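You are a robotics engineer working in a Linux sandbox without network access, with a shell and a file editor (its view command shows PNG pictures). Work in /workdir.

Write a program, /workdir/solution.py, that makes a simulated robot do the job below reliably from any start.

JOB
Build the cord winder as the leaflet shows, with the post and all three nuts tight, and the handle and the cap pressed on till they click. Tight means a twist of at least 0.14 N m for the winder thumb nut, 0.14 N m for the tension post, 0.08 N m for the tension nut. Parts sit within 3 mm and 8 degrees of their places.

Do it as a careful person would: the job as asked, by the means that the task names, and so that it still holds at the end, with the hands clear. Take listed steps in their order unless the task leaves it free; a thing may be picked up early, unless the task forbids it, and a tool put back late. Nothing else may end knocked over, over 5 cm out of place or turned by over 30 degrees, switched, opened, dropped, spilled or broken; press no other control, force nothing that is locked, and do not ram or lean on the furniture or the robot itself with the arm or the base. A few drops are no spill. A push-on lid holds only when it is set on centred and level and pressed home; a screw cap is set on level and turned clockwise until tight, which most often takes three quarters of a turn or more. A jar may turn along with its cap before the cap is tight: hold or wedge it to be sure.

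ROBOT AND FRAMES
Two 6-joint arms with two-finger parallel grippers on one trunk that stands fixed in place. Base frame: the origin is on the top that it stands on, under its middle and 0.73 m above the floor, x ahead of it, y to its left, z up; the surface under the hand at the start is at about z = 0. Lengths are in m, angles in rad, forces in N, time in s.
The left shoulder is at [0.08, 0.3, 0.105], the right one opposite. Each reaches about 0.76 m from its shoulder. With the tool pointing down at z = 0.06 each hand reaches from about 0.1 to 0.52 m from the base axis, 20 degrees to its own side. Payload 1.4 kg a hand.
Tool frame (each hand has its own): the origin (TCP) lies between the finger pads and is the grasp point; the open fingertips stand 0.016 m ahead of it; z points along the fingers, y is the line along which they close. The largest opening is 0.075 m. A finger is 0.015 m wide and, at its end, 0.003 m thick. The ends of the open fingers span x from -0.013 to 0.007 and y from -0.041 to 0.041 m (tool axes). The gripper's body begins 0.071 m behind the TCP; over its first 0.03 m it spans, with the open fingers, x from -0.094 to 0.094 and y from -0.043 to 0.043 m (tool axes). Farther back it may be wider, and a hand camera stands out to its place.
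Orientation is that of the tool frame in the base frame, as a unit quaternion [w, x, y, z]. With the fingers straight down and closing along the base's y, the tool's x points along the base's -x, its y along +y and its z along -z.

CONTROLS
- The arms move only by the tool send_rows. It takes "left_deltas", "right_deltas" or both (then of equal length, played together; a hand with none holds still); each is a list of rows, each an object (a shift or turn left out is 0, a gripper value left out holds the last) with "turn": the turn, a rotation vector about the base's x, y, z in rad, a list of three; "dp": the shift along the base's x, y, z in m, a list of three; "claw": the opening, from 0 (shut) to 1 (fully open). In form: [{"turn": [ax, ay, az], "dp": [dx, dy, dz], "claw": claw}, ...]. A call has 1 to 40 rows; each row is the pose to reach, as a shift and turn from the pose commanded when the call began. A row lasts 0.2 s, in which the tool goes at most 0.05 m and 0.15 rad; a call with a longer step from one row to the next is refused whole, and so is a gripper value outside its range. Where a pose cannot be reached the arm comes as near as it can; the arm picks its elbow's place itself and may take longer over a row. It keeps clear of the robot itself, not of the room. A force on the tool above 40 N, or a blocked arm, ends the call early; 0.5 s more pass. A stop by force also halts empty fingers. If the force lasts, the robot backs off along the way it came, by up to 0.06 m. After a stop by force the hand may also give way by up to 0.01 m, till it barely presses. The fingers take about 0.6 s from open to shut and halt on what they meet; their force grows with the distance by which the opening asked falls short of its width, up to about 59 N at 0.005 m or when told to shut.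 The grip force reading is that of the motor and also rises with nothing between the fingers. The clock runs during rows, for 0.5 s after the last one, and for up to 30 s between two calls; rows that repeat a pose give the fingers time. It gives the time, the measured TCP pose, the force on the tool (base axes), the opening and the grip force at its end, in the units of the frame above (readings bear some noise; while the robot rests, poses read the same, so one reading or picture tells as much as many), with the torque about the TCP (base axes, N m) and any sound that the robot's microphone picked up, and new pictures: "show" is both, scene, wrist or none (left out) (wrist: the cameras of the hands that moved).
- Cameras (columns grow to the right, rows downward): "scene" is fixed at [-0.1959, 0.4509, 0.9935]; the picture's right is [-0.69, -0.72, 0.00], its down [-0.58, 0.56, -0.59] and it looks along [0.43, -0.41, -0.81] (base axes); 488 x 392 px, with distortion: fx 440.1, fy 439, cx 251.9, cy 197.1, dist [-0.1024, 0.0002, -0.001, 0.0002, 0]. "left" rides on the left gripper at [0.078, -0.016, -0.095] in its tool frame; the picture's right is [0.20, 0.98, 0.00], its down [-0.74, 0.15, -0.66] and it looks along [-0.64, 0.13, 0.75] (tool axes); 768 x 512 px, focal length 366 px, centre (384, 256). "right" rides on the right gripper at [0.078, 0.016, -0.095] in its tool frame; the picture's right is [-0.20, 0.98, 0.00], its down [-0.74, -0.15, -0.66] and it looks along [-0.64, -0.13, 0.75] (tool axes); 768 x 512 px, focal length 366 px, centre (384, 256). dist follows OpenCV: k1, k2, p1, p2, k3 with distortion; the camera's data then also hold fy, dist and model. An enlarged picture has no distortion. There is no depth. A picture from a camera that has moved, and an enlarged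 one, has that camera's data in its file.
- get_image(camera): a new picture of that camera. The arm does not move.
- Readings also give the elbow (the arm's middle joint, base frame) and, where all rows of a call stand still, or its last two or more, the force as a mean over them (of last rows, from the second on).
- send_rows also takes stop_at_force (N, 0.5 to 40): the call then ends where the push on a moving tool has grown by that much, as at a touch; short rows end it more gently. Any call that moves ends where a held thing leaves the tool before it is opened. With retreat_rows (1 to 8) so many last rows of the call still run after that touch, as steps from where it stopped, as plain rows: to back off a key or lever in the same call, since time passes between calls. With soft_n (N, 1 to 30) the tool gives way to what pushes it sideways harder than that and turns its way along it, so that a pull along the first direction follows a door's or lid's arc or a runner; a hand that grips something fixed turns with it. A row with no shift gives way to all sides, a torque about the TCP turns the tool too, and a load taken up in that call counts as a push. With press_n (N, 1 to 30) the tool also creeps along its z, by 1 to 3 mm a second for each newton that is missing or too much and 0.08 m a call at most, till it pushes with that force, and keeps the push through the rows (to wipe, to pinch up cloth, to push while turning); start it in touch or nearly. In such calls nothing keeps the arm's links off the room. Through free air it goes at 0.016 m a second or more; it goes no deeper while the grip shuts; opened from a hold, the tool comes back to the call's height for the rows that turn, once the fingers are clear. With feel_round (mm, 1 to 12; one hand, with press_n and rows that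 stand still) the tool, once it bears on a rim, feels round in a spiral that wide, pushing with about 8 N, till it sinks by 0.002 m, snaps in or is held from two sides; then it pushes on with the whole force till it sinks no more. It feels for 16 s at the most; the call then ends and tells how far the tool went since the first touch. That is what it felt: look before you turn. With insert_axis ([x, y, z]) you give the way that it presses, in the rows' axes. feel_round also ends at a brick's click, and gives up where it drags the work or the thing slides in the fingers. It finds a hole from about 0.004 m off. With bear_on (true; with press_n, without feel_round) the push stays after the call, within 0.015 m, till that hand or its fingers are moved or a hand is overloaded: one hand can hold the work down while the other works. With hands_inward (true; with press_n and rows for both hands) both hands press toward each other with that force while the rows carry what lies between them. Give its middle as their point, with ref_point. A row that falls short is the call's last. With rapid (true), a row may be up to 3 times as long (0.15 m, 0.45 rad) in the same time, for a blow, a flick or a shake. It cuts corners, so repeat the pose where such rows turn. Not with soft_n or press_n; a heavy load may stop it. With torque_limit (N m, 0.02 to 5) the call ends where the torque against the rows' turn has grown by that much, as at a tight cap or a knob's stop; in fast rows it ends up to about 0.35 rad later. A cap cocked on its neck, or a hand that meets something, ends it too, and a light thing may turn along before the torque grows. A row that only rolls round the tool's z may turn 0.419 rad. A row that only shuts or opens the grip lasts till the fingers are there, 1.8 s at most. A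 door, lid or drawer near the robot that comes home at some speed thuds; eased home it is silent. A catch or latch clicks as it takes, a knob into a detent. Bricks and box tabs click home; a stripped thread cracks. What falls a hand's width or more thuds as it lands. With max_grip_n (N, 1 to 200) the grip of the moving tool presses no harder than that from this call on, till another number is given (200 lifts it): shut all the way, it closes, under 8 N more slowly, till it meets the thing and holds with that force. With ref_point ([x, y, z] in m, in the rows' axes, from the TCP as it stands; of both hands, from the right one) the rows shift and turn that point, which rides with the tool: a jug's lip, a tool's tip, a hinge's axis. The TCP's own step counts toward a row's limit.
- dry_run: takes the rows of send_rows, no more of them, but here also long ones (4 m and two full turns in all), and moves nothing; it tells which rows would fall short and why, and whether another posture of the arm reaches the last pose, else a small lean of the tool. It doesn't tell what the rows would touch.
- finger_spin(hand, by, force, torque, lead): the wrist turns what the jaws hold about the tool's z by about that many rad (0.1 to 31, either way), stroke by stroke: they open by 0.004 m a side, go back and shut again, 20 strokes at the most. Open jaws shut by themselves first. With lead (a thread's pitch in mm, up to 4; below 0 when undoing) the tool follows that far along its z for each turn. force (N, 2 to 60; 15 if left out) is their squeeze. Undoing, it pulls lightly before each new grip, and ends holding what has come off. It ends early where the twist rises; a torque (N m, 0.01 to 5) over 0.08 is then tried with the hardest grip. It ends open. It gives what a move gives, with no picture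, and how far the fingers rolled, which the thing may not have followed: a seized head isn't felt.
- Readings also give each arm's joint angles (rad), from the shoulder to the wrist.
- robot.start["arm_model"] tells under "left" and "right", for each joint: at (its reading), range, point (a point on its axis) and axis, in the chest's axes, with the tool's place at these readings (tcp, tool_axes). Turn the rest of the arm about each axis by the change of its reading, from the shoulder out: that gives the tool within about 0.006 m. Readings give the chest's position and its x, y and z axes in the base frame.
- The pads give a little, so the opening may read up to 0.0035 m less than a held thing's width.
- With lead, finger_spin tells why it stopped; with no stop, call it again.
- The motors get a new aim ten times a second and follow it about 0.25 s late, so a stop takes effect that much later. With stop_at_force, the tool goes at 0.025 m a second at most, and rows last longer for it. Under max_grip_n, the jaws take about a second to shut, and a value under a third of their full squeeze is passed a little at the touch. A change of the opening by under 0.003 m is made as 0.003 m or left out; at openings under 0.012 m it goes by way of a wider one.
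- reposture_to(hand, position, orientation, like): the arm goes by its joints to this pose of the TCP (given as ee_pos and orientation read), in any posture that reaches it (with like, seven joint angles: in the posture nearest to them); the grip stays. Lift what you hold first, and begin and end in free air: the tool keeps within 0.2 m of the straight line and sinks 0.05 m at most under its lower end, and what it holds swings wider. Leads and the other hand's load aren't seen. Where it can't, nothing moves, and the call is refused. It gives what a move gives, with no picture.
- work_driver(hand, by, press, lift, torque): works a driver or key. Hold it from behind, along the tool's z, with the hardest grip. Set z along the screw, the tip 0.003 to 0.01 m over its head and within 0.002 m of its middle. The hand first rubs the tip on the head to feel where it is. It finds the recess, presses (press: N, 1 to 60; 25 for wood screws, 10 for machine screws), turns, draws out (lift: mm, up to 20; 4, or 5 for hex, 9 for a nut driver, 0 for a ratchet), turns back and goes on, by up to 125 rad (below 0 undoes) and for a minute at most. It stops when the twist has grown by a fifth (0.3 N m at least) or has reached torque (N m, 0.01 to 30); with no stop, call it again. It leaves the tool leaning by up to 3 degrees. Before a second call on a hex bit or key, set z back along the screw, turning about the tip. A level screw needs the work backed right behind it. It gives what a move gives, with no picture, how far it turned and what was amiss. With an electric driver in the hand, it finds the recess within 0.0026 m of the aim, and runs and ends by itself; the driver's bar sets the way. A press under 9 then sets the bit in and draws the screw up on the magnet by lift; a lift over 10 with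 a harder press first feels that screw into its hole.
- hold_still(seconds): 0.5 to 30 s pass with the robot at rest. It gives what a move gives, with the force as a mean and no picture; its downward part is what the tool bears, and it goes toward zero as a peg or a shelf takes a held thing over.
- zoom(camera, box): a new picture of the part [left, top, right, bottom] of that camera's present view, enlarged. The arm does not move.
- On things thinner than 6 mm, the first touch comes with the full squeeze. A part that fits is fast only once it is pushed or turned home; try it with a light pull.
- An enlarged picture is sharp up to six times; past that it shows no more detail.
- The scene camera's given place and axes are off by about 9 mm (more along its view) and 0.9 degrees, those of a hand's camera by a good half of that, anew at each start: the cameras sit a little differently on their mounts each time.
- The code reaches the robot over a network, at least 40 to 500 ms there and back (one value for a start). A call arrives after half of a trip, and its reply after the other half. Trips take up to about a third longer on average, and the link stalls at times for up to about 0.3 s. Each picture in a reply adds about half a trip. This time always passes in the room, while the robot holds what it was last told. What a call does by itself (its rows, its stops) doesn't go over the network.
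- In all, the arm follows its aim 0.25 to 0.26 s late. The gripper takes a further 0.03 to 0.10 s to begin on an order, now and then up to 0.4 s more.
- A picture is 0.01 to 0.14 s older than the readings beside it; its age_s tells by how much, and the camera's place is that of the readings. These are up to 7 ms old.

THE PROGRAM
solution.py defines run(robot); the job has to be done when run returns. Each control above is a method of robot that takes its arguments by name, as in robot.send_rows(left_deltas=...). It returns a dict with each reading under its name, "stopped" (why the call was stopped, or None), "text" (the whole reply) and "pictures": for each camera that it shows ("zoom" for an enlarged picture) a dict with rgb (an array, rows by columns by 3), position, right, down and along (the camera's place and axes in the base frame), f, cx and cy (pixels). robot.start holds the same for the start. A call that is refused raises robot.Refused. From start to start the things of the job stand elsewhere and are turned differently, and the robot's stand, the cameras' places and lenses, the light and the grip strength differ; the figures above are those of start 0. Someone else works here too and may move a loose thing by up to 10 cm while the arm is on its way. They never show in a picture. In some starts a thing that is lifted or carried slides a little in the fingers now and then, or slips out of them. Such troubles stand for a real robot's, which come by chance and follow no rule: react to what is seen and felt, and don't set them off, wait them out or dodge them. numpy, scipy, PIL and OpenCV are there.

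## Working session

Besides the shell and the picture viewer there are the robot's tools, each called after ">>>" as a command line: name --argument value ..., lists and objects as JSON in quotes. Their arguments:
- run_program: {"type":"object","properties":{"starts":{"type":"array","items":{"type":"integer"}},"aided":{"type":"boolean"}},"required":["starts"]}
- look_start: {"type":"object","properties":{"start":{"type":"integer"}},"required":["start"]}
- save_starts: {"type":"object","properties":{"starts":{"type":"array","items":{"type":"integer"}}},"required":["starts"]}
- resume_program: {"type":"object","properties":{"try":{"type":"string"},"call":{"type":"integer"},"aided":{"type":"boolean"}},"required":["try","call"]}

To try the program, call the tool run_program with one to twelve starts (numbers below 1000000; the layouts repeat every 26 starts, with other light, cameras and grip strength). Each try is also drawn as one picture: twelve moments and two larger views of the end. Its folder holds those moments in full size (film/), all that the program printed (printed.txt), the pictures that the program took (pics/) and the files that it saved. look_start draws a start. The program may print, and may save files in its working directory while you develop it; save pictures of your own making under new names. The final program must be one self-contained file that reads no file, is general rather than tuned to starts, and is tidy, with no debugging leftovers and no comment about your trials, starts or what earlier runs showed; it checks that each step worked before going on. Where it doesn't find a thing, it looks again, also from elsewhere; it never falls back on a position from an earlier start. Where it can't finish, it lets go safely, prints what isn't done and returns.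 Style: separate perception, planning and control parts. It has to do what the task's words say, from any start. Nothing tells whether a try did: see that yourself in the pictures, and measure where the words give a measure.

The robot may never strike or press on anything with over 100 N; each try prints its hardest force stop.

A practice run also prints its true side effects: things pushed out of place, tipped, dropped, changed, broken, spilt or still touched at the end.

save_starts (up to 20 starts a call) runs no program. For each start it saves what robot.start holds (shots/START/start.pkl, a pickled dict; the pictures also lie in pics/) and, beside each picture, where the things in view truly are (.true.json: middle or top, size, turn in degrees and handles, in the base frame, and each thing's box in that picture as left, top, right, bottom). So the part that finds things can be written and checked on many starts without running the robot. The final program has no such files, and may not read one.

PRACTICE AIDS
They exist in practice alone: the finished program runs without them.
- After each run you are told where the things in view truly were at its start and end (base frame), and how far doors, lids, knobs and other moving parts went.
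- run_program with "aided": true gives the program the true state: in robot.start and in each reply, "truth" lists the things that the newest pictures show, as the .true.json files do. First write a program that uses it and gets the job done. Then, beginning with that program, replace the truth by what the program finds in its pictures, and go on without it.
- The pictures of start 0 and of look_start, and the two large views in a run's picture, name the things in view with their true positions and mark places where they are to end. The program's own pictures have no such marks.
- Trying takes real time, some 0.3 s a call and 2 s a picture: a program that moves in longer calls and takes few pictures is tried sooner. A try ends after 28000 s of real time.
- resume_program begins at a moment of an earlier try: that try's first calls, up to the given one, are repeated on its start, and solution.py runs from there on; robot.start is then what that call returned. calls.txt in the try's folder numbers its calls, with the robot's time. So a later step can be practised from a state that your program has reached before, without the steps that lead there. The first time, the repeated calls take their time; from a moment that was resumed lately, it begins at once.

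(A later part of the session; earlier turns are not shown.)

>>> run_program --starts '[520,521,522,523,524,525,526,527,528,529,530,531]'

```text
start 520: the program ran to its end; ended at 2041 s after 1053 calls; force stops 0; side effects: none; picture: runs/048_start520/film.png
truly, at the start (base frame, m): crank wheel middle [0.36, 0.375, 0.031], turned 93.0 degrees; idler gear middle [0.113, 0.041, 0.01], turned -129.0 degrees; reel pinion middle [0.378, -0.035, 0.035], turned 163.0 degrees; drive flange middle [0.37, -0.268, 0.006], turned -70.0 degrees; reel core middle [0.147, -0.445, 0.022], turned 95.0 degrees; top flange middle [0.295, -0.6, 0.006], turned 131.0 degrees; tension disc middle [0.254, -0.345, 0.02], turned -90.0 degrees; tension disc middle [0.254, -0.41, 0.023], turned -90.0 degrees; cord guide middle [0.37, -0.472, 0.041], turned -90.0 degrees; idler cap middle [0.297, 0.078, 0.006], turned -105.0 degrees; crank handle middle [0.137, 0.191, 0.009], turned -176.0 degrees; winder thumb nut middle [0.432, -0.392, 0.007], turned 179.0 degrees; tension post middle [0.192, -0.563, 0.009], turned -130.0 degrees; tension nut middle [0.19, -0.183, 0.007], turned 134.0 degrees; winder parts board middle [0.295, -0.398, 0.013], turned -90.0 degrees; cord winder leaflet middle [0.541, -0.149, 0.133], turned -86.0 degrees
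truly, at the end (base frame, m): crank wheel middle [0.278, -0.015, 0.047], turned -81.0 degrees; idler gear middle [0.28, -0.086, 0.026], turned 32.0 degrees; reel pinion middle [0.28, -0.126, 0.051], turned 169.0 degrees; drive flange middle [0.28, -0.126, 0.036], turned 45.0 degrees; reel core middle [0.28, -0.126, 0.058], turned 127.0 degrees; top flange middle [0.28, -0.126, 0.08], turned -51.0 degrees; tension disc middle [0.28, -0.188, 0.049], turned -47.0 degrees; tension disc middle [0.28, -0.188, 0.054], turned -18.0 degrees; tension spring middle [0.279, -0.188, 0.059], turned 85.0 degrees; cord guide middle [0.28, -0.232, 0.031], turned -90.0 degrees; winder thumb nut middle [0.28, -0.025, 0.062], turned -129.0 degrees; idler cap middle [0.28, -0.085, 0.042], turned -116.0 degrees; crank handle middle [0.272, 0.024, 0.072], turned 125.0 degrees; winder thumb nut middle [0.28, -0.126, 0.094], turned -117.0 degrees; tension post middle [0.28, -0.188, 0.041], turned 179.0 degrees; tension nut middle [0.28, -0.188, 0.073], turned -1.0 degrees
The cord winder is built.

start 521: the program ran to its end; ended at 2090 s after 1071 calls; force stops 0; side effects: none; picture: runs/048_start521/film.png
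truly, at the start (base frame, m): crank wheel middle [0.102, -0.07, 0.031], turned 89.0 degrees; idler gear middle [0.333, 0.093, 0.01], turned 161.0 degrees; reel pinion middle [0.206, -0.173, 0.035], turned -104.0 degrees; drive flange middle [0.312, 0.058, 0.013], turned -89.0 degrees; top flange middle [0.346, -0.311, 0.006], turned 0.0 degrees; tension disc middle [0.494, -0.276, 0.02], turned -45.0 degrees; tension disc middle [0.54, -0.322, 0.023], turned -45.0 degrees; tension spring middle [0.564, -0.107, 0.007], turned 134.0 degrees; cord guide middle [0.666, -0.284, 0.041], turned -45.0 degrees; winder thumb nut middle [0.442, -0.408, 0.007], turned 175.0 degrees; idler cap middle [0.155, 0.051, 0.006], turned -141.0 degrees; crank handle middle [0.188, 0.127, 0.009], turned -146.0 degrees; winder thumb nut middle [0.247, -0.227, 0.007], turned 170.0 degrees; tension post middle [0.695, -0.231, 0.009], turned -49.0 degrees; tension nut middle [0.679, -0.129, 0.007], turned -86.0 degrees; winder parts board middle [0.56, -0.285, 0.013], turned -45.0 degrees
truly, at the end (base frame, m): crank wheel middle [0.279, -0.024, 0.047], turned -48.0 degrees; idler gear middle [0.329, -0.074, 0.026], turned -120.0 degrees; reel pinion middle [0.358, -0.103, 0.051], turned -177.0 degrees; drive flange middle [0.358, -0.103, 0.036], turned -118.0 degrees; reel core middle [0.358, -0.103, 0.058], turned 42.0 degrees; top flange middle [0.357, -0.103, 0.08], turned 60.0 degrees; tension disc middle [0.402, -0.147, 0.049], turned -17.0 degrees; tension disc middle [0.402, -0.147, 0.054], turned -5.0 degrees; tension spring middle [0.402, -0.148, 0.059], turned 135.0 degrees; cord guide middle [0.433, -0.179, 0.031], turned -45.0 degrees; winder thumb nut middle [0.286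, -0.032, 0.062], turned -126.0 degrees; idler cap middle [0.329, -0.075, 0.042], turned -174.0 degrees; crank handle middle [0.253, 0.005, 0.072], turned 104.0 degrees; winder thumb nut middle [0.358, -0.103, 0.094], turned 81.0 degrees; tension post middle [0.402, -0.147, 0.041], turned -134.0 degrees; tension nut middle [0.402, -0.147, 0.073], turned -58.0 degrees
The cord winder is built.

start 522: the program ran to its end; ended at 2339 s after 1122 calls; force stops 0; side effects: none; picture: runs/048_start522/film.png
truly, at the start (base frame, m): crank wheel middle [0.219, -0.128, 0.031], turned 126.0 degrees; idler gear middle [0.153, 0.041, 0.01], turned 90.0 degrees; reel pinion middle [0.249, 0.091, 0.035], turned -19.0 degrees; drive flange middle [0.316, -0.272, 0.006], turned -110.0 degrees; reel core middle [0.31, -0.174, 0.022], turned -77.0 degrees; top flange middle [0.357, -0.512, 0.006], turned 11.0 degrees; tension disc middle [0.494, -0.276, 0.02], turned -45.0 degrees; tension disc middle [0.54, -0.322, 0.023], turned -45.0 degrees; tension spring middle [0.41, -0.155, 0.021], turned -19.0 degrees; cord guide middle [0.666, -0.284, 0.041], turned -45.0 degrees; winder thumb nut middle [0.617, -0.454, 0.007], turned -46.0 degrees; idler cap middle [0.1, -0.005, 0.006], turned -77.0 degrees; crank handle middle [0.085, -0.071, 0.009], turned -133.0 degrees; winder thumb nut middle [0.348, -0.332, 0.007], turned -28.0 degrees; tension post middle [0.714, -0.215, 0.009], turned -142.0 degrees; tension nut middle [0.532, -0.515, 0.007], turned 51.0 degrees
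truly, at the end (base frame, m): crank wheel middle [0.276, -0.031, 0.047], turned -6.0 degrees; idler gear middle [0.329, -0.074, 0.026], turned -163.0 degrees; reel pinion middle [0.357, -0.103, 0.051], turned 46.0 degrees; drive flange middle [0.357, -0.103, 0.036], turned 109.0 degrees; reel core middle [0.357, -0.104, 0.058], turned -33.0 degrees; top flange middle [0.357, -0.103, 0.08], turned 116.0 degrees; tension disc middle [0.402, -0.147, 0.049], turned -4.0 degrees; tension disc middle [0.402, -0.147, 0.054], turned -4.0 degrees; tension spring middle [0.401, -0.147, 0.059], turned -33.0 degrees; cord guide middle [0.433, -0.178, 0.031], turned -45.0 degrees; winder thumb nut middle [0.286, -0.032, 0.062], turned 14.0 degrees; idler cap middle [0.329, -0.075, 0.042], turned -49.0 degrees; crank handle middle [0.237, -0.027, 0.072], turned 102.0 degrees; winder thumb nut middle [0.358, -0.103, 0.094], turned -85.0 degrees; tension post middle [0.402, -0.147, 0.041], turned -118.0 degrees; tension nut middle [0.402, -0.147, 0.073], turned 109.0 degrees
The cord winder is built.

start 523: the program ran to its end; ended at 1936 s after 1013 calls; force stops 0; side effects: none; picture: runs/048_start523/film.png
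truly, at the start (base frame, m): crank wheel middle [0.103, 0.128, 0.031], turned 107.0 degrees; idler gear middle [0.173, -0.13, 0.01], turned 106.0 degrees; reel pinion middle [0.295, -0.032, 0.035], turned 18.0 degrees; drive flange middle [0.293, -0.38, 0.006], turned 142.0 degrees; reel core middle [0.504, -0.306, 0.022], turned 123.0 degrees; top flange middle [0.412, -0.577, 0.006], turned 71.0 degrees; tension disc middle [0.494, -0.418, 0.02], turned -45.0 degrees; tension disc middle [0.54, -0.464, 0.023], turned -45.0 degrees; cord guide middle [0.666, -0.426, 0.041], turned -45.0 degrees; winder thumb nut middle [0.168, -0.294, 0.007], turned -103.0 degrees; crank handle middle [0.16, -0.224, 0.009], turned -92.0 degrees; winder thumb nut middle [0.305, -0.3, 0.007], turned -148.0 degrees; tension post middle [0.454, -0.434, 0.021], turned -2.0 degrees; tension nut middle [0.635, -0.274, 0.007], turned 155.0 degrees; cord winder leaflet middle [0.528, -0.032, 0.133], turned -45.0 degrees; winder parts board middle [0.56, -0.426, 0.013], turned -45.0 degrees
truly, at the end (base frame, m): crank wheel middle [0.278, -0.167, 0.047], turned -40.0 degrees; idler gear middle [0.329, -0.216, 0.026], turned -132.0 degrees; reel pinion middle [0.358, -0.244, 0.051], turned -4.0 degrees; drive flange middle [0.358, -0.245, 0.036], turned -62.0 degrees; reel core middle [0.357, -0.245, 0.058], turned 127.0 degrees; top flange middle [0.357, -0.244, 0.08], turned 118.0 degrees; tension disc middle [0.402, -0.289, 0.049], turned 119.0 degrees; tension disc middle [0.401, -0.289, 0.054], turned -15.0 degrees; tension spring middle [0.402, -0.288, 0.059], turned 178.0 degrees; cord guide middle [0.432, -0.32, 0.031], turned -45.0 degrees; winder thumb nut middle [0.358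, -0.245, 0.094], turned 170.0 degrees; idler cap middle [0.329, -0.216, 0.042], turned 101.0 degrees; crank handle middle [0.248, -0.142, 0.072], turned 162.0 degrees; winder thumb nut middle [0.286, -0.173, 0.062], turned -112.0 degrees; tension post middle [0.402, -0.288, 0.041], turned 10.0 degrees; tension nut middle [0.402, -0.288, 0.073], turned 160.0 degrees
The cord winder is built.

start 524: the program ran to its end; ended at 2317 s after 1264 calls; force stops 0; side effects: none; picture: runs/048_start524/film.png
truly, at the start (base frame, m): crank wheel middle [0.252, 0.383, 0.031], turned 65.0 degrees; idler gear middle [0.439, 0.475, 0.01], turned 138.0 degrees; reel pinion middle [0.137, 0.162, 0.035], turned -167.0 degrees; drive flange middle [0.25, 0.145, 0.021], turned 152.0 degrees; reel core middle [0.128, 0.082, 0.022], turned 178.0 degrees; top flange middle [0.257, -0.285, 0.006], turned 102.0 degrees; tension disc middle [0.254, -0.095, 0.02], turned -90.0 degrees; tension disc middle [0.254, -0.16, 0.023], turned -90.0 degrees; tension spring middle [0.424, -0.102, 0.007], turned 77.0 degrees; cord guide middle [0.37, -0.222, 0.041], turned -90.0 degrees; winder thumb nut middle [0.409, -0.021, 0.007], turned -179.0 degrees; idler cap middle [0.194, 0.22, 0.006], turned 131.0 degrees; crank handle middle [0.346, 0.441, 0.009], turned -169.0 degrees; winder thumb nut middle [0.111, -0.004, 0.007], turned -37.0 degrees; tension post middle [0.124, -0.228, 0.009], turned -87.0 degrees; tension nut middle [0.121, -0.179, 0.007], turned 168.0 degrees
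truly, at the end (base frame, m): crank wheel middle [0.28, 0.235, 0.047], turned -91.0 degrees; idler gear middle [0.28, 0.165, 0.026], turned -81.0 degrees; drive flange middle [0.28, 0.125, 0.036], turned -29.0 degrees; reel core middle [0.28, 0.125, 0.058], turned 139.0 degrees; top flange middle [0.28, 0.125, 0.08], turned -46.0 degrees; tension disc middle [0.28, 0.062, 0.049], turned 78.0 degrees; tension disc middle [0.28, 0.062, 0.054], turned 78.0 degrees; tension spring middle [0.281, 0.062, 0.059], turned 126.0 degrees; cord guide middle [0.28, 0.018, 0.031], turned -90.0 degrees; winder thumb nut middle [0.28, 0.225, 0.062], turned 63.0 degrees; idler cap middle [0.28, 0.165, 0.042], turned -62.0 degrees; crank handle middle [0.281, 0.275, 0.072], turned -125.0 degrees; winder thumb nut middle [0.28, 0.124, 0.094], turned 8.0 degrees; tension post middle [0.28, 0.062, 0.041], turned -35.0 degrees; tension nut middle [0.28, 0.062, 0.073], turned 121.0 degrees; winder parts board middle [0.294, -0.147, 0.013], turned -90.0 degrees
The cord winder is built.

start 525: the program ran to its end; ended at 2135 s after 1098 calls; force stops 0; side effects: none; picture: runs/048_start525/film.png
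truly, at the start (base frame, m): crank wheel middle [0.508, 0.08, 0.031], turned -153.0 degrees; idler gear middle [0.093, -0.112, 0.01], turned -144.0 degrees; reel pinion middle [0.225, -0.123, 0.035], turned 146.0 degrees; drive flange middle [0.418, -0.695, 0.006], turned -14.0 degrees; reel core middle [0.5, -0.67, 0.022], turned 164.0 degrees; top flange middle [0.406, -0.446, 0.014], turned -125.0 degrees; tension disc middle [0.304, -0.495, 0.02], turned -90.0 degrees; tension disc middle [0.304, -0.56, 0.023], turned -90.0 degrees; cord guide middle [0.42, -0.622, 0.041], turned -90.0 degrees; winder thumb nut middle [0.41, -0.53, 0.019], turned 37.0 degrees; idler cap middle [0.189, 0.04, 0.006], turned -4.0 degrees; crank handle middle [0.291, -0.033, 0.009], turned 56.0 degrees; winder thumb nut middle [0.244, -0.493, 0.019], turned -133.0 degrees; tension post middle [0.326, -0.312, 0.023], turned 105.0 degrees; tension nut middle [0.338, -0.679, 0.007], turned -118.0 degrees; winder parts board middle [0.345, -0.548, 0.013], turned -90.0 degrees
truly, at the end (base frame, m): crank wheel middle [0.332, -0.165, 0.047], turned -105.0 degrees; idler gear middle [0.33, -0.235, 0.026], turned -39.0 degrees; reel pinion middle [0.33, -0.276, 0.051], turned 47.0 degrees; drive flange middle [0.33, -0.276, 0.036], turned -75.0 degrees; reel core middle [0.33, -0.276, 0.058], turned 158.0 degrees; top flange middle [0.33, -0.276, 0.08], turned 147.0 degrees; tension disc middle [0.33, -0.338, 0.049], turned -75.0 degrees; tension disc middle [0.33, -0.338, 0.054], turned -57.0 degrees; tension spring middle [0.329, -0.338, 0.059], turned -4.0 degrees; cord guide middle [0.33, -0.382, 0.031], turned -90.0 degrees; winder thumb nut middle [0.33, -0.175, 0.062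], turned 95.0 degrees; idler cap middle [0.33, -0.235, 0.042], turned 144.0 degrees; crank handle middle [0.343, -0.127, 0.072], turned 145.0 degrees; winder thumb nut middle [0.33, -0.276, 0.094], turned -132.0 degrees; tension post middle [0.33, -0.338, 0.041], turned -156.0 degrees; tension nut middle [0.33, -0.338, 0.073], turned -70.0 degrees
The cord winder is built.

start 526: the program ran to its end; ended at 2030 s after 1074 calls; force stops 0; side effects: none; picture: runs/048_start526/film.png
truly, at the start (base frame, m): crank wheel middle [0.058, 0.137, 0.031], turned 179.0 degrees; idler gear middle [0.163, 0.036, 0.01], turned 123.0 degrees; reel pinion middle [0.25, 0.203, 0.035], turned -5.0 degrees; drive flange middle [0.435, -0.124, 0.02], turned -148.0 degrees; reel core middle [0.396, -0.04, 0.022], turned -11.0 degrees; tension disc middle [0.494, -0.276, 0.02], turned -45.0 degrees; tension disc middle [0.54, -0.322, 0.023], turned -45.0 degrees; cord guide middle [0.666, -0.284, 0.041], turned -45.0 degrees; winder thumb nut middle [0.54, -0.474, 0.007], turned 80.0 degrees; idler cap middle [0.231, 0.104, 0.006], turned -1.0 degrees; crank handle middle [0.233, -0.066, 0.009], turned 154.0 degrees; winder thumb nut middle [0.689, -0.359, 0.007], turned -27.0 degrees; tension post middle [0.4, -0.251, 0.009], turned -157.0 degrees; tension nut middle [0.178, -0.191, 0.007], turned -156.0 degrees; winder parts board middle [0.56, -0.285, 0.013], turned -45.0 degrees; cord winder leaflet middle [0.526, 0.103, 0.133], turned -41.0 degrees
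truly, at the end (base frame, m): crank wheel middle [0.278, -0.026, 0.047], turned -38.0 degrees; idler gear middle [0.329, -0.074, 0.026], turned 64.0 degrees; reel pinion middle [0.358, -0.103, 0.051], turned -36.0 degrees; drive flange middle [0.358, -0.104, 0.036], turned -96.0 degrees; reel core middle [0.358, -0.104, 0.058], turned -12.0 degrees; top flange middle [0.358, -0.103, 0.08], turned 38.0 degrees; tension disc middle [0.402, -0.147, 0.049], turned 134.0 degrees; tension disc middle [0.402, -0.147, 0.054], turned 134.0 degrees; tension spring middle [0.402, -0.147, 0.059], turned 8.0 degrees; cord guide middle [0.433, -0.178, 0.031], turned -44.0 degrees; idler cap middle [0.329, -0.075, 0.042], turned -47.0 degrees; crank handle middle [0.247, -0.002, 0.072], turned 33.0 degrees; winder thumb nut middle [0.358, -0.103, 0.094], turned -16.0 degrees; tension post middle [0.402, -0.147, 0.041], turned -90.0 degrees; tension nut middle [0.402, -0.147, 0.073], turned 10.0 degrees; cord winder leaflet middle [0.526, 0.103, 0.133], turned -41.0 degrees
The cord winder is built.

start 527: the program ran to its end; ended at 1964 s after 1014 calls; force stops 0; side effects: none; picture: runs/048_start527/film.png
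truly, at the start (base frame, m): crank wheel middle [0.446, -0.05, 0.031], turned -137.0 degrees; idler gear middle [0.161, 0.059, 0.01], turned -82.0 degrees; reel pinion middle [0.314, 0.075, 0.035], turned 172.0 degrees; drive flange middle [0.523, -0.459, 0.006], turned -98.0 degrees; reel core middle [0.569, -0.177, 0.022], turned 73.0 degrees; top flange middle [0.395, -0.249, 0.006], turned 95.0 degrees; tension disc middle [0.527, -0.292, 0.02], turned -53.0 degrees; tension disc middle [0.566, -0.344, 0.023], turned -53.0 degrees; tension spring middle [0.38, -0.327, 0.007], turned 138.0 degrees; cord guide middle [0.696, -0.323, 0.041], turned -53.0 degrees; winder thumb nut middle [0.491, -0.116, 0.007], turned 173.0 degrees; idler cap middle [0.266, 0.103, 0.006], turned -155.0 degrees; crank handle middle [0.119, 0.122, 0.009], turned -63.0 degrees; winder thumb nut middle [0.34, -0.299, 0.007], turned 158.0 degrees; tension post middle [0.391, -0.128, 0.023], turned 27.0 degrees; tension nut middle [0.266, -0.15, 0.007], turned -62.0 degrees
truly, at the end (base frame, m): crank wheel middle [0.279, -0.025, 0.047], turned -42.0 degrees; idler gear middle [0.33, -0.074, 0.026], turned 88.0 degrees; reel pinion middle [0.357, -0.103, 0.051], turned 167.0 degrees; drive flange middle [0.357, -0.103, 0.036], turned -13.0 degrees; reel core middle [0.357, -0.103, 0.058], turned 98.0 degrees; top flange middle [0.357, -0.103, 0.08], turned 109.0 degrees; tension disc middle [0.402, -0.147, 0.049], turned 114.0 degrees; tension disc middle [0.402, -0.147, 0.054], turned -16.0 degrees; tension spring middle [0.401, -0.147, 0.059], turned 143.0 degrees; cord guide middle [0.433, -0.178, 0.031], turned -45.0 degrees; winder thumb nut middle [0.358, -0.103, 0.094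], turned -19.0 degrees; idler cap middle [0.329, -0.075, 0.042], turned 23.0 degrees; crank handle middle [0.249, 0.001, 0.072], turned 49.0 degrees; winder thumb nut middle [0.286, -0.032, 0.062], turned -157.0 degrees; tension post middle [0.402, -0.147, 0.041], turned -138.0 degrees; tension nut middle [0.402, -0.147, 0.073], turned 134.0 degrees
The cord winder is built.

start 528: the program ran to its end; ended at 1949 s after 1100 calls; force stops 0; side effects: none; picture: runs/048_start528/film.png
truly, at the start (base frame, m): crank wheel middle [0.196, 0.145, 0.031], turned -91.0 degrees; idler gear middle [0.443, 0.298, 0.01], turned 120.0 degrees; reel pinion middle [0.442, 0.171, 0.035], turned -73.0 degrees; drive flange middle [0.238, -0.147, 0.017], turned 169.0 degrees; reel core middle [0.367, 0.213, 0.036], turned 112.0 degrees; top flange middle [0.448, 0.093, 0.006], turned 120.0 degrees; tension disc middle [0.321, -0.116, 0.02], turned -99.0 degrees; cord guide middle [0.415, -0.26, 0.041], turned -99.0 degrees; winder thumb nut middle [0.154, -0.161, 0.007], turned 40.0 degrees; idler cap middle [0.152, 0.236, 0.006], turned -44.0 degrees; crank handle middle [0.358, 0.427, 0.009], turned -55.0 degrees; winder thumb nut middle [0.387, -0.312, 0.01], turned 165.0 degrees; tension post middle [0.434, -0.306, 0.009], turned -107.0 degrees; tension nut middle [0.112, 0.118, 0.007], turned -38.0 degrees; winder parts board middle [0.353, -0.174, 0.013], turned -99.0 degrees; cord cone middle [0.64, -0.295, 0.083], turned -90.0 degrees
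truly, at the end (base frame, m): crank wheel middle [0.329, 0.235, 0.047], turned -85.0 degrees; idler gear middle [0.33, 0.164, 0.026], turned -67.0 degrees; reel pinion middle [0.33, 0.124, 0.051], turned -87.0 degrees; drive flange middle [0.33, 0.124, 0.036], turned -90.0 degrees; reel core middle [0.33, 0.124, 0.058], turned -67.0 degrees; top flange middle [0.33, 0.124, 0.08], turned 108.0 degrees; tension disc middle [0.33, 0.062, 0.049], turned -73.0 degrees; tension disc middle [0.33, 0.062, 0.054], turned 90.0 degrees; tension spring middle [0.33, 0.062, 0.059], turned 44.0 degrees; cord guide middle [0.33, 0.018, 0.031], turned -90.0 degrees; winder thumb nut middle [0.33, 0.225, 0.062], turned -113.0 degrees; idler cap middle [0.33, 0.165, 0.042], turned -47.0 degrees; crank handle middle [0.326, 0.274, 0.072], turned -122.0 degrees; winder thumb nut middle [0.33, 0.124, 0.094], turned 73.0 degrees; tension post middle [0.33, 0.062, 0.041], turned -130.0 degrees; tension nut middle [0.33, 0.062, 0.073], turned -170.0 degrees
The cord winder is built.

start 529: the program ran to its end; ended at 2103 s after 1211 calls; force stops 0; side effects: none; picture: runs/048_start529/film.png
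truly, at the start (base frame, m): crank wheel middle [0.323, 0.26, 0.031], turned -113.0 degrees; idler gear middle [0.167, 0.113, 0.01], turned -22.0 degrees; reel pinion middle [0.108, -0.06, 0.035], turned -118.0 degrees; drive flange middle [0.167, -0.236, 0.006], turned -87.0 degrees; reel core middle [0.198, -0.578, 0.017], turned 83.0 degrees; top flange middle [0.481, -0.416, 0.006], turned -31.0 degrees; tension disc middle [0.211, -0.384, 0.02], turned -95.0 degrees; tension disc middle [0.205, -0.449, 0.023], turned -95.0 degrees; cord guide middle [0.314, -0.521, 0.041], turned -95.0 degrees; idler cap middle [0.277, 0.147, 0.006], turned 147.0 degrees; crank handle middle [0.329, 0.111, 0.009], turned 13.0 degrees; winder thumb nut middle [0.347, -0.092, 0.007], turned -128.0 degrees; tension post middle [0.356, -0.132, 0.009], turned 37.0 degrees; tension nut middle [0.281, -0.146, 0.021], turned -95.0 degrees; cord winder leaflet middle [0.551, -0.123, 0.133], turned -92.0 degrees; winder parts board middle [0.247, -0.44, 0.013], turned -95.0 degrees
truly, at the end (base frame, m): crank wheel middle [0.278, -0.014, 0.047], turned -84.0 degrees; idler gear middle [0.28, -0.085, 0.026], turned -69.0 degrees; reel pinion middle [0.28, -0.126, 0.051], turned 159.0 degrees; drive flange middle [0.28, -0.127, 0.036], turned 37.0 degrees; reel core middle [0.28, -0.127, 0.058], turned -25.0 degrees; top flange middle [0.28, -0.126, 0.08], turned -118.0 degrees; tension disc middle [0.28, -0.188, 0.049], turned 137.0 degrees; tension disc middle [0.28, -0.188, 0.054], turned 107.0 degrees; tension spring middle [0.281, -0.188, 0.059], turned -114.0 degrees; cord guide middle [0.28, -0.232, 0.031], turned -90.0 degrees; winder thumb nut middle [0.28, -0.126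, 0.094], turned -51.0 degrees; idler cap middle [0.28, -0.085, 0.042], turned -34.0 degrees; crank handle middle [0.274, 0.025, 0.072], turned 65.0 degrees; winder thumb nut middle [0.28, -0.025, 0.062], turned 150.0 degrees; tension post middle [0.28, -0.188, 0.041], turned -22.0 degrees; tension nut middle [0.28, -0.188, 0.073], turned -178.0 degrees
The cord winder is built.

start 530: the program ran to its end; ended at 2510 s after 1143 calls; force stops 0; side effects: none; picture: runs/048_start530/film.png
truly, at the start (base frame, m): crank wheel middle [0.086, 0.109, 0.031], turned -11.0 degrees; idler gear middle [0.355, 0.036, 0.01], turned 64.0 degrees; reel pinion middle [-0.055, 0.158, 0.035], turned 80.0 degrees; drive flange middle [0.744, -0.226, 0.006], turned -50.0 degrees; reel core middle [0.484, -0.113, 0.022], turned 43.0 degrees; top flange middle [0.255, -0.189, 0.006], turned -12.0 degrees; tension disc middle [0.494, -0.276, 0.02], turned -45.0 degrees; tension disc middle [0.54, -0.322, 0.023], turned -45.0 degrees; tension spring middle [0.682, -0.209, 0.007], turned 5.0 degrees; cord guide middle [0.666, -0.284, 0.041], turned -45.0 degrees; winder thumb nut middle [0.383, -0.356, 0.007], turned -70.0 degrees; idler cap middle [0.094, -0.098, 0.006], turned -14.0 degrees; crank handle middle [0.175, -0.118, 0.009], turned 38.0 degrees; winder thumb nut middle [0.436, -0.091, 0.007], turned -124.0 degrees; tension post middle [0.451, -0.396, 0.009], turned -126.0 degrees; tension nut middle [0.509, -0.16, 0.007], turned -85.0 degrees
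truly, at the end (base frame, m): crank wheel middle [0.279, -0.025, 0.047], turned -42.0 degrees; idler gear middle [0.329, -0.075, 0.026], turned 48.0 degrees; reel pinion middle [0.357, -0.103, 0.051], turned -4.0 degrees; drive flange middle [0.358, -0.104, 0.036], turned -64.0 degrees; reel core middle [0.358, -0.103, 0.058], turned 55.0 degrees; top flange middle [0.357, -0.103, 0.08], turned -41.0 degrees; tension disc middle [0.402, -0.147, 0.049], turned 133.0 degrees; tension disc middle [0.402, -0.147, 0.054], turned 133.0 degrees; tension spring middle [0.401, -0.147, 0.059], turned -70.0 degrees; cord guide middle [0.433, -0.178, 0.031], turned -45.0 degrees; winder thumb nut middle [0.358, -0.103, 0.094], turned 170.0 degrees; idler cap middle [0.329, -0.075, 0.042], turned 109.0 degrees; crank handle middle [0.249, 0.001, 0.072], turned -177.0 degrees; winder thumb nut middle [0.286, -0.032, 0.062], turned 131.0 degrees; tension post middle [0.402, -0.147, 0.041], turned -88.0 degrees; tension nut middle [0.402, -0.147, 0.073], turned -67.0 degrees
Trying again, as the right arm cannot reach that far
Trying again, as the drive flange is not where it was
Trying again, as the right arm cannot reach that far
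The cord winder is built.

start 531: the program ran to its end; ended at 2127 s after 1075 calls; force stops 0; side effects: none; picture: runs/048_start531/film.png
truly, at the start (base frame, m): crank wheel middle [0.262, 0.19, 0.031], turned 157.0 degrees; idler gear middle [0.15, -0.209, 0.01], turned 5.0 degrees; reel pinion middle [-0.038, 0.148, 0.035], turned 157.0 degrees; drive flange middle [0.441, -0.022, 0.006], turned 122.0 degrees; reel core middle [0.36, -0.351, 0.022], turned 36.0 degrees; top flange middle [0.693, -0.372, 0.006], turned -133.0 degrees; tension disc middle [0.494, -0.276, 0.02], turned -45.0 degrees; tension disc middle [0.54, -0.322, 0.023], turned -45.0 degrees; tension spring middle [0.427, -0.26, 0.007], turned 117.0 degrees; cord guide middle [0.666, -0.284, 0.041], turned -45.0 degrees; winder thumb nut middle [0.475, -0.192, 0.007], turned 31.0 degrees; idler cap middle [0.132, 0.086, 0.006], turned 106.0 degrees; crank handle middle [0.204, -0.119, 0.009], turned 58.0 degrees; winder thumb nut middle [0.31, -0.177, 0.007], turned -85.0 degrees; tension post middle [0.512, -0.141, 0.009], turned -175.0 degrees; tension nut middle [0.365, -0.416, 0.007], turned -90.0 degrees
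truly, at the end (base frame, m): crank wheel middle [0.276, -0.033, 0.047], turned 7.0 degrees; idler gear middle [0.329, -0.075, 0.026], turned 145.0 degrees; reel pinion middle [0.358, -0.103, 0.051], turned -15.0 degrees; drive flange middle [0.358, -0.103, 0.036], turned 102.0 degrees; reel core middle [0.358, -0.103, 0.058], turned 29.0 degrees; top flange middle [0.357, -0.103, 0.08], turned -106.0 degrees; tension disc middle [0.402, -0.147, 0.049], turned 123.0 degrees; tension disc middle [0.402, -0.147, 0.054], turned 130.0 degrees; tension spring middle [0.402, -0.148, 0.059], turned 152.0 degrees; cord guide middle [0.433, -0.178, 0.031], turned -45.0 degrees; winder thumb nut middle [0.358, -0.103, 0.094], turned 112.0 degrees; idler cap middle [0.329, -0.075, 0.042], turned 66.0 degrees; crank handle middle [0.237, -0.038, 0.072], turned 178.0 degrees; winder thumb nut middle [0.286, -0.032, 0.062], turned -99.0 degrees; tension post middle [0.402, -0.147, 0.041], turned -68.0 degrees; tension nut middle [0.402, -0.147, 0.073], turned -30.0 degrees
Trying again, as the drive flange is not where it was
The cord winder is built.
```

View /workdir/runs/048_start526/film.png

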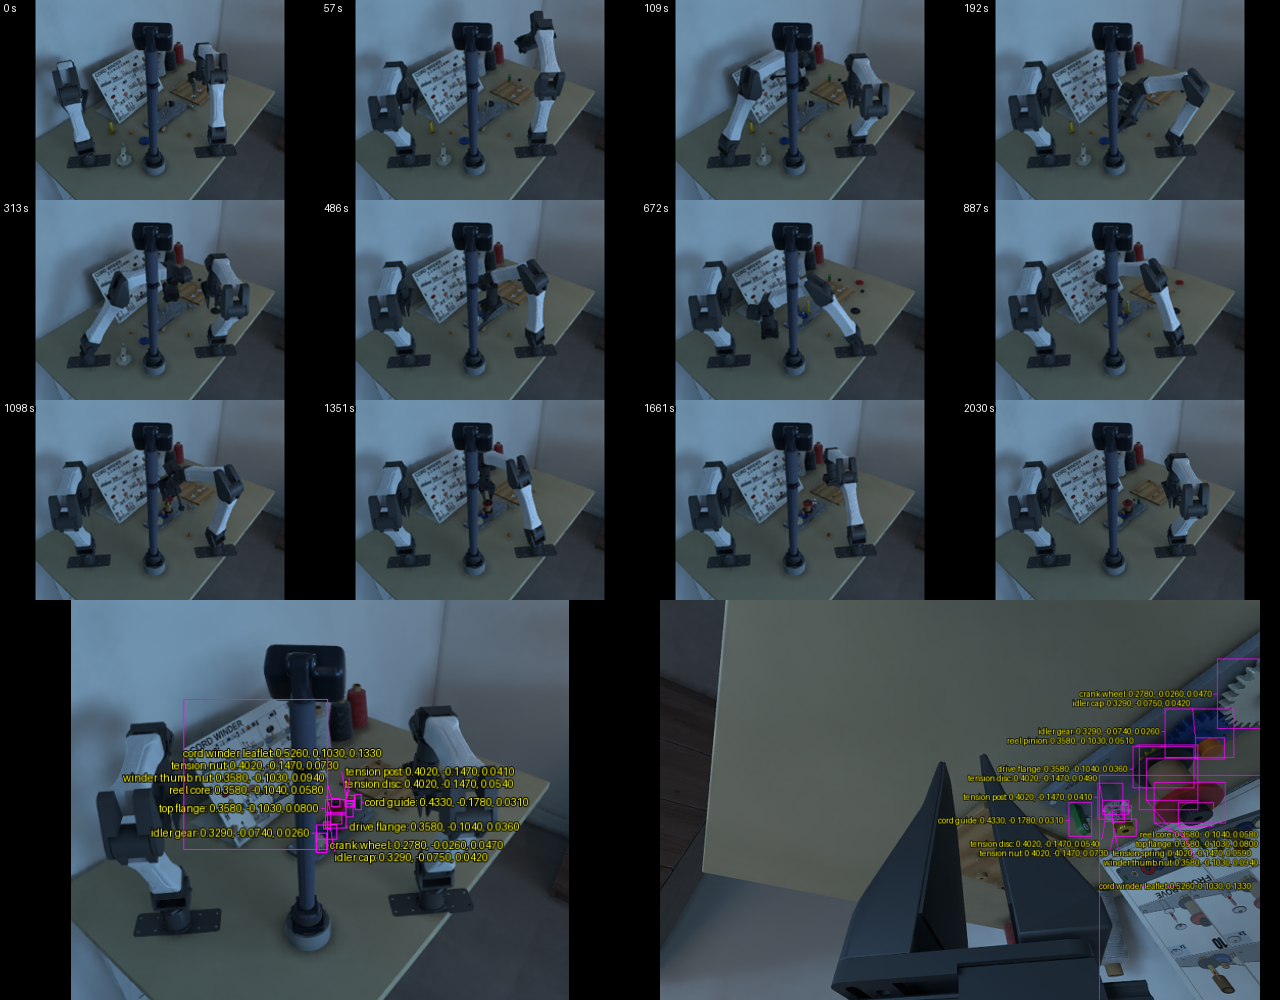

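```bash
cd /workdir && ls runs/048_start526 runs/048_start526/film | head -40; head -c 1200 runs/048_start526/calls.txt; echo; grep -c . runs/048_start526/calls.txt; grep -n -i -E "click|finger_spin|thud|crack" runs/048_start526/calls.txt | cut -c1-330 | head -40
```

```text
runs/048_start526:
calls.txt
film
film.png
pics
printed.txt
solution.py

runs/048_start526/film:
00_0s.png
01_57s.png
02_109s.png
03_192s.png
04_313s.png
05_486s.png
06_672s.png
07_887s.png
08_1098s.png
09_1351s.png
10_1661s.png
11_2030s.png
1 2.9 s send_rows
2 4.4 s send_rows
3 5.4 s reposture_to
4 7.7 s send_rows
5 10.1 s send_rows
6 11.1 s reposture_to
7 14.9 s send_rows
8 15.1 s get_image
9 20.1 s send_rows
10 20.2 s get_image
11 25.0 s send_rows
12 25.2 s get_image
13 27.4 s send_rows
14 27.5 s get_image
15 37.0 s send_rows
16 37.2 s get_image
17 42.2 s send_rows
18 42.5 s get_image
19 47.9 s send_rows
20 52.6 s send_rows
21 52.7 s get_image
22 56.6 s send_rows
23 56.7 s get_image
24 61.5 s send_rows
25 61.7 s get_image
26 67.4 s send_rows
27 67.6 s get_image
28 72.6 s send_rows
29 76.5 s send_rows
30 76.7 s get_image
31 81.6 s send_rows
32 81.8 s get_image
33 86.5 s send_rows
34 86.8 s get_image
35 89.0 s send_rows
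36 89.1 s get_image
37 95.0 s send_rows
38 95.1 s get_image
39 101.1 s send_rows
40 103.3 s send_rows
41 103.5 s get_image
42 109.0 s send_rows
43 109.1 s get_image
44 113.0 s send_rows
45 113.1 s get_image
46 120.4 s send_rows
47 122.7 s send_rows
48 122.8 s get_image
49 128.4 s send_rows
50 130.7 s send_rows
51 130.8 s get_image
52 139.5 s send_rows
53 144.3 s send_rows
54 144.4 s get_image
55 147.3 s send_rows
56 147.4 s get_image
57 153.1 s send_rows
58 153.2 s get_image
59 158.5 s send_rows
60 158
1074
```

```bash
cd /workdir && cat /tmp/mz.py | head -30; ls runs/048_start526/pics | grep png | tail -12; ls runs/048_start526/pics | wc -l; grep -n "def run" -A40 solution.py | tail -60
```

```text
import sys,glob,os
from PIL import Image,ImageDraw
run,a,b,kind=sys.argv[1],int(sys.argv[2]),int(sys.argv[3]),sys.argv[4]
fs=sorted(glob.glob(f'/workdir/runs/{run}/pics/*.png'),key=lambda f:int(os.path.basename(f).split('_')[0]))
fs=[f for f in fs if a<=int(os.path.basename(f).split('_')[0])<=b and (kind=='all' or kind in f.split('/')[-1])]
n=int(sys.argv[5]) if len(sys.argv)>5 else 30
if len(fs)>n: fs=[fs[i*len(fs)//n] for i in range(n)]
c=6; w,h=270,180
W=Image.new('RGB',(c*w,((len(fs)+c-1)//c)*h))
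for i,f in enumerate(fs):
    im=Image.open(f).convert('RGB').resize((w,h)); ImageDraw.Draw(im).text((3,3),os.path.basename(f)[:-4],fill=(255,255,0)); W.paste(im,((i%c)*w,(i//c)*h))
W.save('/tmp/mz.png')
965_right.png
966_zoom.png
976_right.png
977_zoom.png
983_right.png
984_zoom.png
989_right.png
990_zoom.png
995_right.png
996_zoom.png
998_right.png
999_zoom.png
480
3260:    def run(self):
3261-        """Tells whether the part has become tight."""
3262-        arm, kind = self.arm, self.hold.kind
3263-        self.start_thread()
3264-        hand = turned(arm.hand, swing_between(arm.hand[:3, 2], -EZ))
3265-        hand[:3, 3] = self.axis + (kind.waists[0, 1] + 2 * MM + FINGER_TIP[0, 2]) * EZ
3266-        arc = self.arc_of(hand)
3267-        if arc is None:
3268-            raise Trouble(f"there is no room to turn the {kind.name}")
3269-        self.hold.release()
3270-        at, turned_by = np.clip(0, *arc), 0.0
3271-        arm.glide(turned(hand, at * EZ))
3272-        while turned_by < 16 * 2 * np.pi:
3273-            arm.circle(hand, self.axis, at, arc[1])
3274-            arm.grip(self.squeeze)
3275-            if not self.hold.is_held():
3276-                raise Trouble(f"the {kind.name} is not on its thread")
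3277-            stiff = self.stroke(hand, arc[1], arc[0])
3278-            turned_by += arc[1] - arc[0]
3279-            self.hold.release()
3280-            at = self.angle_of(hand, arc[0])
3281-            if stiff or turned_by > 7 * 2 * np.pi:
3282-                start = min(arc[0] + 100 * DEG, arc[1])
3283-                arm.circle(hand, self.axis, at, start)
3284-                if self.tighten(hand, start, arc[0]):
3285-                    return True
3286-                self.hold.release()
3287-                at = self.angle_of(hand, start)
3288-        return False
3289-
3290-    def angle_of(self, hand, near):
3291-        """By how much the hand is turned from a pose."""
3292-        return near + wrap(azimuth(self.arm.hand[:3, 0]) - azimuth(hand[:3, 0]) - near)
3293-
3294-    def start_thread(self):
3295-        """Press lightly while turning the part back and then forward, without letting go of it."""
3296-        hand = shifted(self.arm.hand, (self.axis - self.hold.pose[:3, 3]) * [1, 1, 0])
3297-        arc = self.arc_of(hand)
3298-        if arc and arc[0] <= 0 <= arc[1]:
3299-            self.arm.grip(self.squeeze)
3300-            self.stroke(hand, 0, arc[1], 2.5)
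--
3764:def run(robot):
3765-    job = Job(robot)
3766-    if job.persist(job.take_stock, 5):
3767-        job.build()
3768-    job.finish()
```

```bash
cd /workdir && sed -n '3560,3745p' solution.py
```

```text
                if action():
                    return True
            except (Trouble, *DEGENERATE) as trouble:
                print("Trying again, as", trouble)
                self.rig.troubled = True
        return False

    def recover(self):
        """After a trouble, get the working hand empty and clear, and each arm's command known."""
        hold, arm = self.rig.hold, self.rig.working
        if hold and hold.part in self.survey.mounted:
            hold.let_go(30 * MM)
        elif hold and hold.is_held():
            hold.arm.withdraw(20 * MM)
            self.handling.put_away(hold)
        elif hold:
            hold.part.pose, self.rig.hold = hold.pose, None
            self.survey.forget(hold.part)
        if self.rig.troubled and arm:
            arm.relax()
            arm.set_gap(min(arm.gap + 8 * MM * (arm.gap < self.rig.NARROW or arm.squeezing), FULL_OPENING))
            with contextlib.suppress(Trouble):
                arm.withdraw(30 * MM)
        self.rig.troubled = False
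        for arm in self.rig.arms.values():
            if arm.adrift:
                self.rig.use(arm)
                self.rig.park(arm)

    def clear_plate(self):
        """Move one loose part off the plate. Tells whether none is left that could be moved."""
        self.survey.track_down()
        plate = Room(self.room.of_shape(PLATE))
        for part in self.survey.loose():
            over = apply(part.pose, part.kind.skin[:, :3]) * [1, 1, 0] + 5 * MM * EZ
            if plate.gaps(over, 0.0, 10 * MM).min() < -4 * MM and self.handling.set_aside(part):
                return False
        return True

    def build(self):
        for step in STEPS:
            self.persist(self.clear_plate, 8)
            if not self.persist(functools.partial(self.advance, step), 18):
                return
            self.done.append(step)
            self.survey.weed_out([step.kind])

    def rest(self):
        if self.rig.working:
            self.rig.park(self.rig.working)
        return True

    def finish(self):
        """Let go, park the arms and tell what is not done."""
        self.persist(self.rest, 7)
        left = [step.name for step in STEPS if step not in self.done]
        print("Not done: " + ", ".join(left) if left else "The cord winder is built.")

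    def built_in(self, kind):
        return next(part for part in self.placed.values() if part.kind is kind)

    def seat_of(self, step):
        return (self.built_in(CRANK).pose if step.on_crank else self.rig.calibration.plate) @ step.place

    def goal_of(self, step, grasp):
        """The ways to put a step's part, so held, in place; one to be pressed or screwed is best held from above."""
        kind = step.kind
        turns = (np.pi + np.arange(-75, 76, 7.5) * DEG if kind is CRANK else np.array([0, np.pi])
                 if kind is GUIDE else full_circle(24))
        costs = 3 * np.abs(turns - np.pi) * (kind is CRANK) + 2.0 * (step.fastens and grasp.lean > 10 * DEG)
        seat = self.seat_of(step) @ (kind.flip if kind.reversible and grasp.lean > 90 * DEG else np.eye(4))
        return Goal(spun(seat, turns), costs if grasp.width > Grasp.THIN else np.inf, step.gates[0] + 10 * MM)

    def mount(self, step, part):
        """Take a part to be on the step's spindle. Gives the part."""
        self.placed[step] = part
        self.survey.mounted.add(part)
        self.fastened.discard(step)
        return part

    def advance(self, step):
        """Bring a step's part one stage on: onto its spindle, down to its seat, or fast. Tells whether it is done."""
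        height = self.check(step) if step in self.placed else self.check_for_lost(step)
        if height is not None and height < 2.5 * MM and (step in self.fastened or not step.fastens):
            return True
        hold, seat = self.put_on(step) if height is None else self.retake(step, height)
        for gate in step.gates[1:]:
            if height is None or gate < height + 3 * MM:
                seat = hold.lead_through(seat, gate, step.tooth * (gate == step.gates[-1]))
            if seat is None:
                raise Trouble(f"the {step.name} does not go down")
        if step.keyed:
            flats = azimuth(self.built_in(PINION).pose[:3, 0]) + next(self.key_offsets)
            hold.line_up(shifted(seat, step.end * EZ), flats, step.kind.period)
        elif height is not None or step.gates[-1] - 7 * MM > step.end:
            hold.glide(shifted(seat, step.end * EZ), 5 * MM)
        left = hold.pose
        if step.fastens and hold.grasp.lean < 12 * DEG:
            if hold.press_home() if step.snaps else Screwing(hold, seat, step.twist).run():
                self.fastened.add(step)
            left = seat
        hold.let_go(max(30 * MM, step.gates[0] - 12 * MM), left)
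        return False

    def sight_seat(self, step, arm, view, load=()):
        """The motion that takes a step's seat from where it is thought to be to where a view shows it."""
        shift, before = self.rig.misplacement(view, load), self.seat_of(step)
        if step.on_crank or step.keyed and load:
            wheel = self.built_in(CRANK if step.on_crank else PINION)
            picture = arm.enlarged(view, wheel.middle, wheel.mesh.size + 10 * MM)
            fit = fit_seated(view, picture, wheel.kind, shift @ wheel.pose, [*self.room.without(wheel).things, *load])
            if fit.support > 0.35:
                seen = view.camera @ fit.pose
                wheel.pose = upright(*wheel.pose[:3, 3], azimuth((inv(shift) @ seen)[:3, 0]))
                if step.on_crank:
                    return shifted(shift, (apply(seen, step.place[:3, 3]) - apply(shift, before[:3, 3])) * [1, 1, 0])
        return shift

    def put_on(self, step):
        """Fetch the step's part and lead it past its first gate. Gives the hold and the seat as the hand finds it."""
        hold = self.handling.fetch(step, functools.partial(self.goal_of, step))
        self.rig.listen()
        for stride in (1, 2, 3, 1.5, 2.5, 3.5) if step.kind is GUIDE else (1, 1, 1, 1):
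            goal = self.goal_of(step, hold.grasp)
            turn = inv(self.seat_of(step)) @ hold.carry_over(goal)
            view, planned = hold.look(), self.seat_of(step) @ turn
            seat = self.sight_seat(step, hold.arm, view, [Thing(hold.part.mesh, hold.pose, hold.kind)]) @ planned
            if np.linalg.norm(difference(hold.pose, seat)[3:] * [1, 1, 0.4 * bool(step.kind.sides)]) > 8 * DEG:
                continue
            if step.kind is POST:
                hold.gauge(view, shifted(seat, (PLATE_TOP * MM - step.place[2, 3]) * EZ
                                         + 9 * MM * self.rig.calibration.plate[:3, 0]))
            gate = step.gates[0]
            found = (hold.slip_over(seat, gate)
                     if step.kind is SPRING else hold.lead_through(seat, gate, stride=stride * MM))
            if found is not None and not (step.kind.tips and hold.has_tipped()):
                self.mount(step, hold.part)
                return hold, found
            hold.arm.withdraw(goal.lift - hold.height_over(seat))
        raise Trouble(f"the {step.name} does not go on")

    def retake(self, step, height):
        """Grip a part that is on its spindle at a height over its seat; a part to be fastened is gripped from above."""
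        part = self.placed[step]
        ground = part.kind.bottom(part.pose) - 5 * MM * (part.kind is DISC)
        grasps = [grasp for grasp in grasps_of(part, ground) if grasp.lean < 10 * DEG or not step.fastens]
        takings = [taking for arm, room in self.handling.rooms(part).items()
                   for taking in takings_of(arm, room, part, grasps)]
        if not takings:
            raise Trouble(f"the {step.name} cannot be gripped where it is")
        taking = min(takings, key=lambda taking: taking.cost + 3 * taking.grasp.lean
                     + strains_at([taking.arm], part.middle[None]).item())
        arm = self.rig.arms[taking.arm.side]
        part.pose = self.sight_seat(step, arm, Hold.hover(self.rig, arm, part, taking)) @ part.pose
        Hold.come_down(arm, part, taking.grasp)
        return Hold.close(self.rig, arm, part, taking.grasp), shifted(part.pose, -height * EZ)

    def check_for_lost(self, step):
        """How high over its seat a part is that was lost there; one that is found nowhere may be caught on the tip."""
        seat, sought = self.seat_of(step), step.kind not in self.survey.just_gone
        if not self.survey.lost_near(step.kind, seat[:3, 3]):
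            return None
        self.room.things.append(self.mount(step, Thing(step.kind.mesh, seat, step.kind)))
        height = self.check(step)
        if height is None and sought and step.kind.tips:
            height = step.gates[0] - 4 * MM
            self.room.things.append(self.mount(step, Thing(step.kind.mesh, shifted(seat, height * EZ), step.kind)))
        return height

    def check(self, step):
        """How high over its seat a placed part is seen to be; None if it is not there after all."""
        part, avoid, best = self.placed[step], [], None
        rises = np.unique(np.round(np.r_[0, 4 * MM, 8 * MM, step.gates[1:], step.gates[0] - 4 * MM], 3))
        for attempt in range(3):
            arm = self.rig.working
            near = arm and not attempt and np.linalg.norm(arm.hand[:3, 3] - part.middle) < 0.13
            arm, view = (arm, self.rig.look(arm)) if near else self.rig.look_at(part.middle, part.mesh.size, avoid)
            avoid.append(unit(view.camera[:3, 3] - part.middle))
            seat = self.seat_of(step)
            seat = turned(seat, (azimuth(part.pose[:3, 0]) - azimuth(seat[:3, 0])) * EZ)
            shown = self.sight_seat(step, arm, view) @ seat
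            picture = arm.enlarged(view, part.middle, part.mesh.size + 12 * MM + 0.5 * rises[-1])
            others = self.room.without(part).things
            fit = fit_seated(view, picture, step.kind, shown, others, rises)
            seen = Thing(part.mesh, view.camera @ fit.pose, part.kind)
            miss = difference(seen.pose, shown)
```

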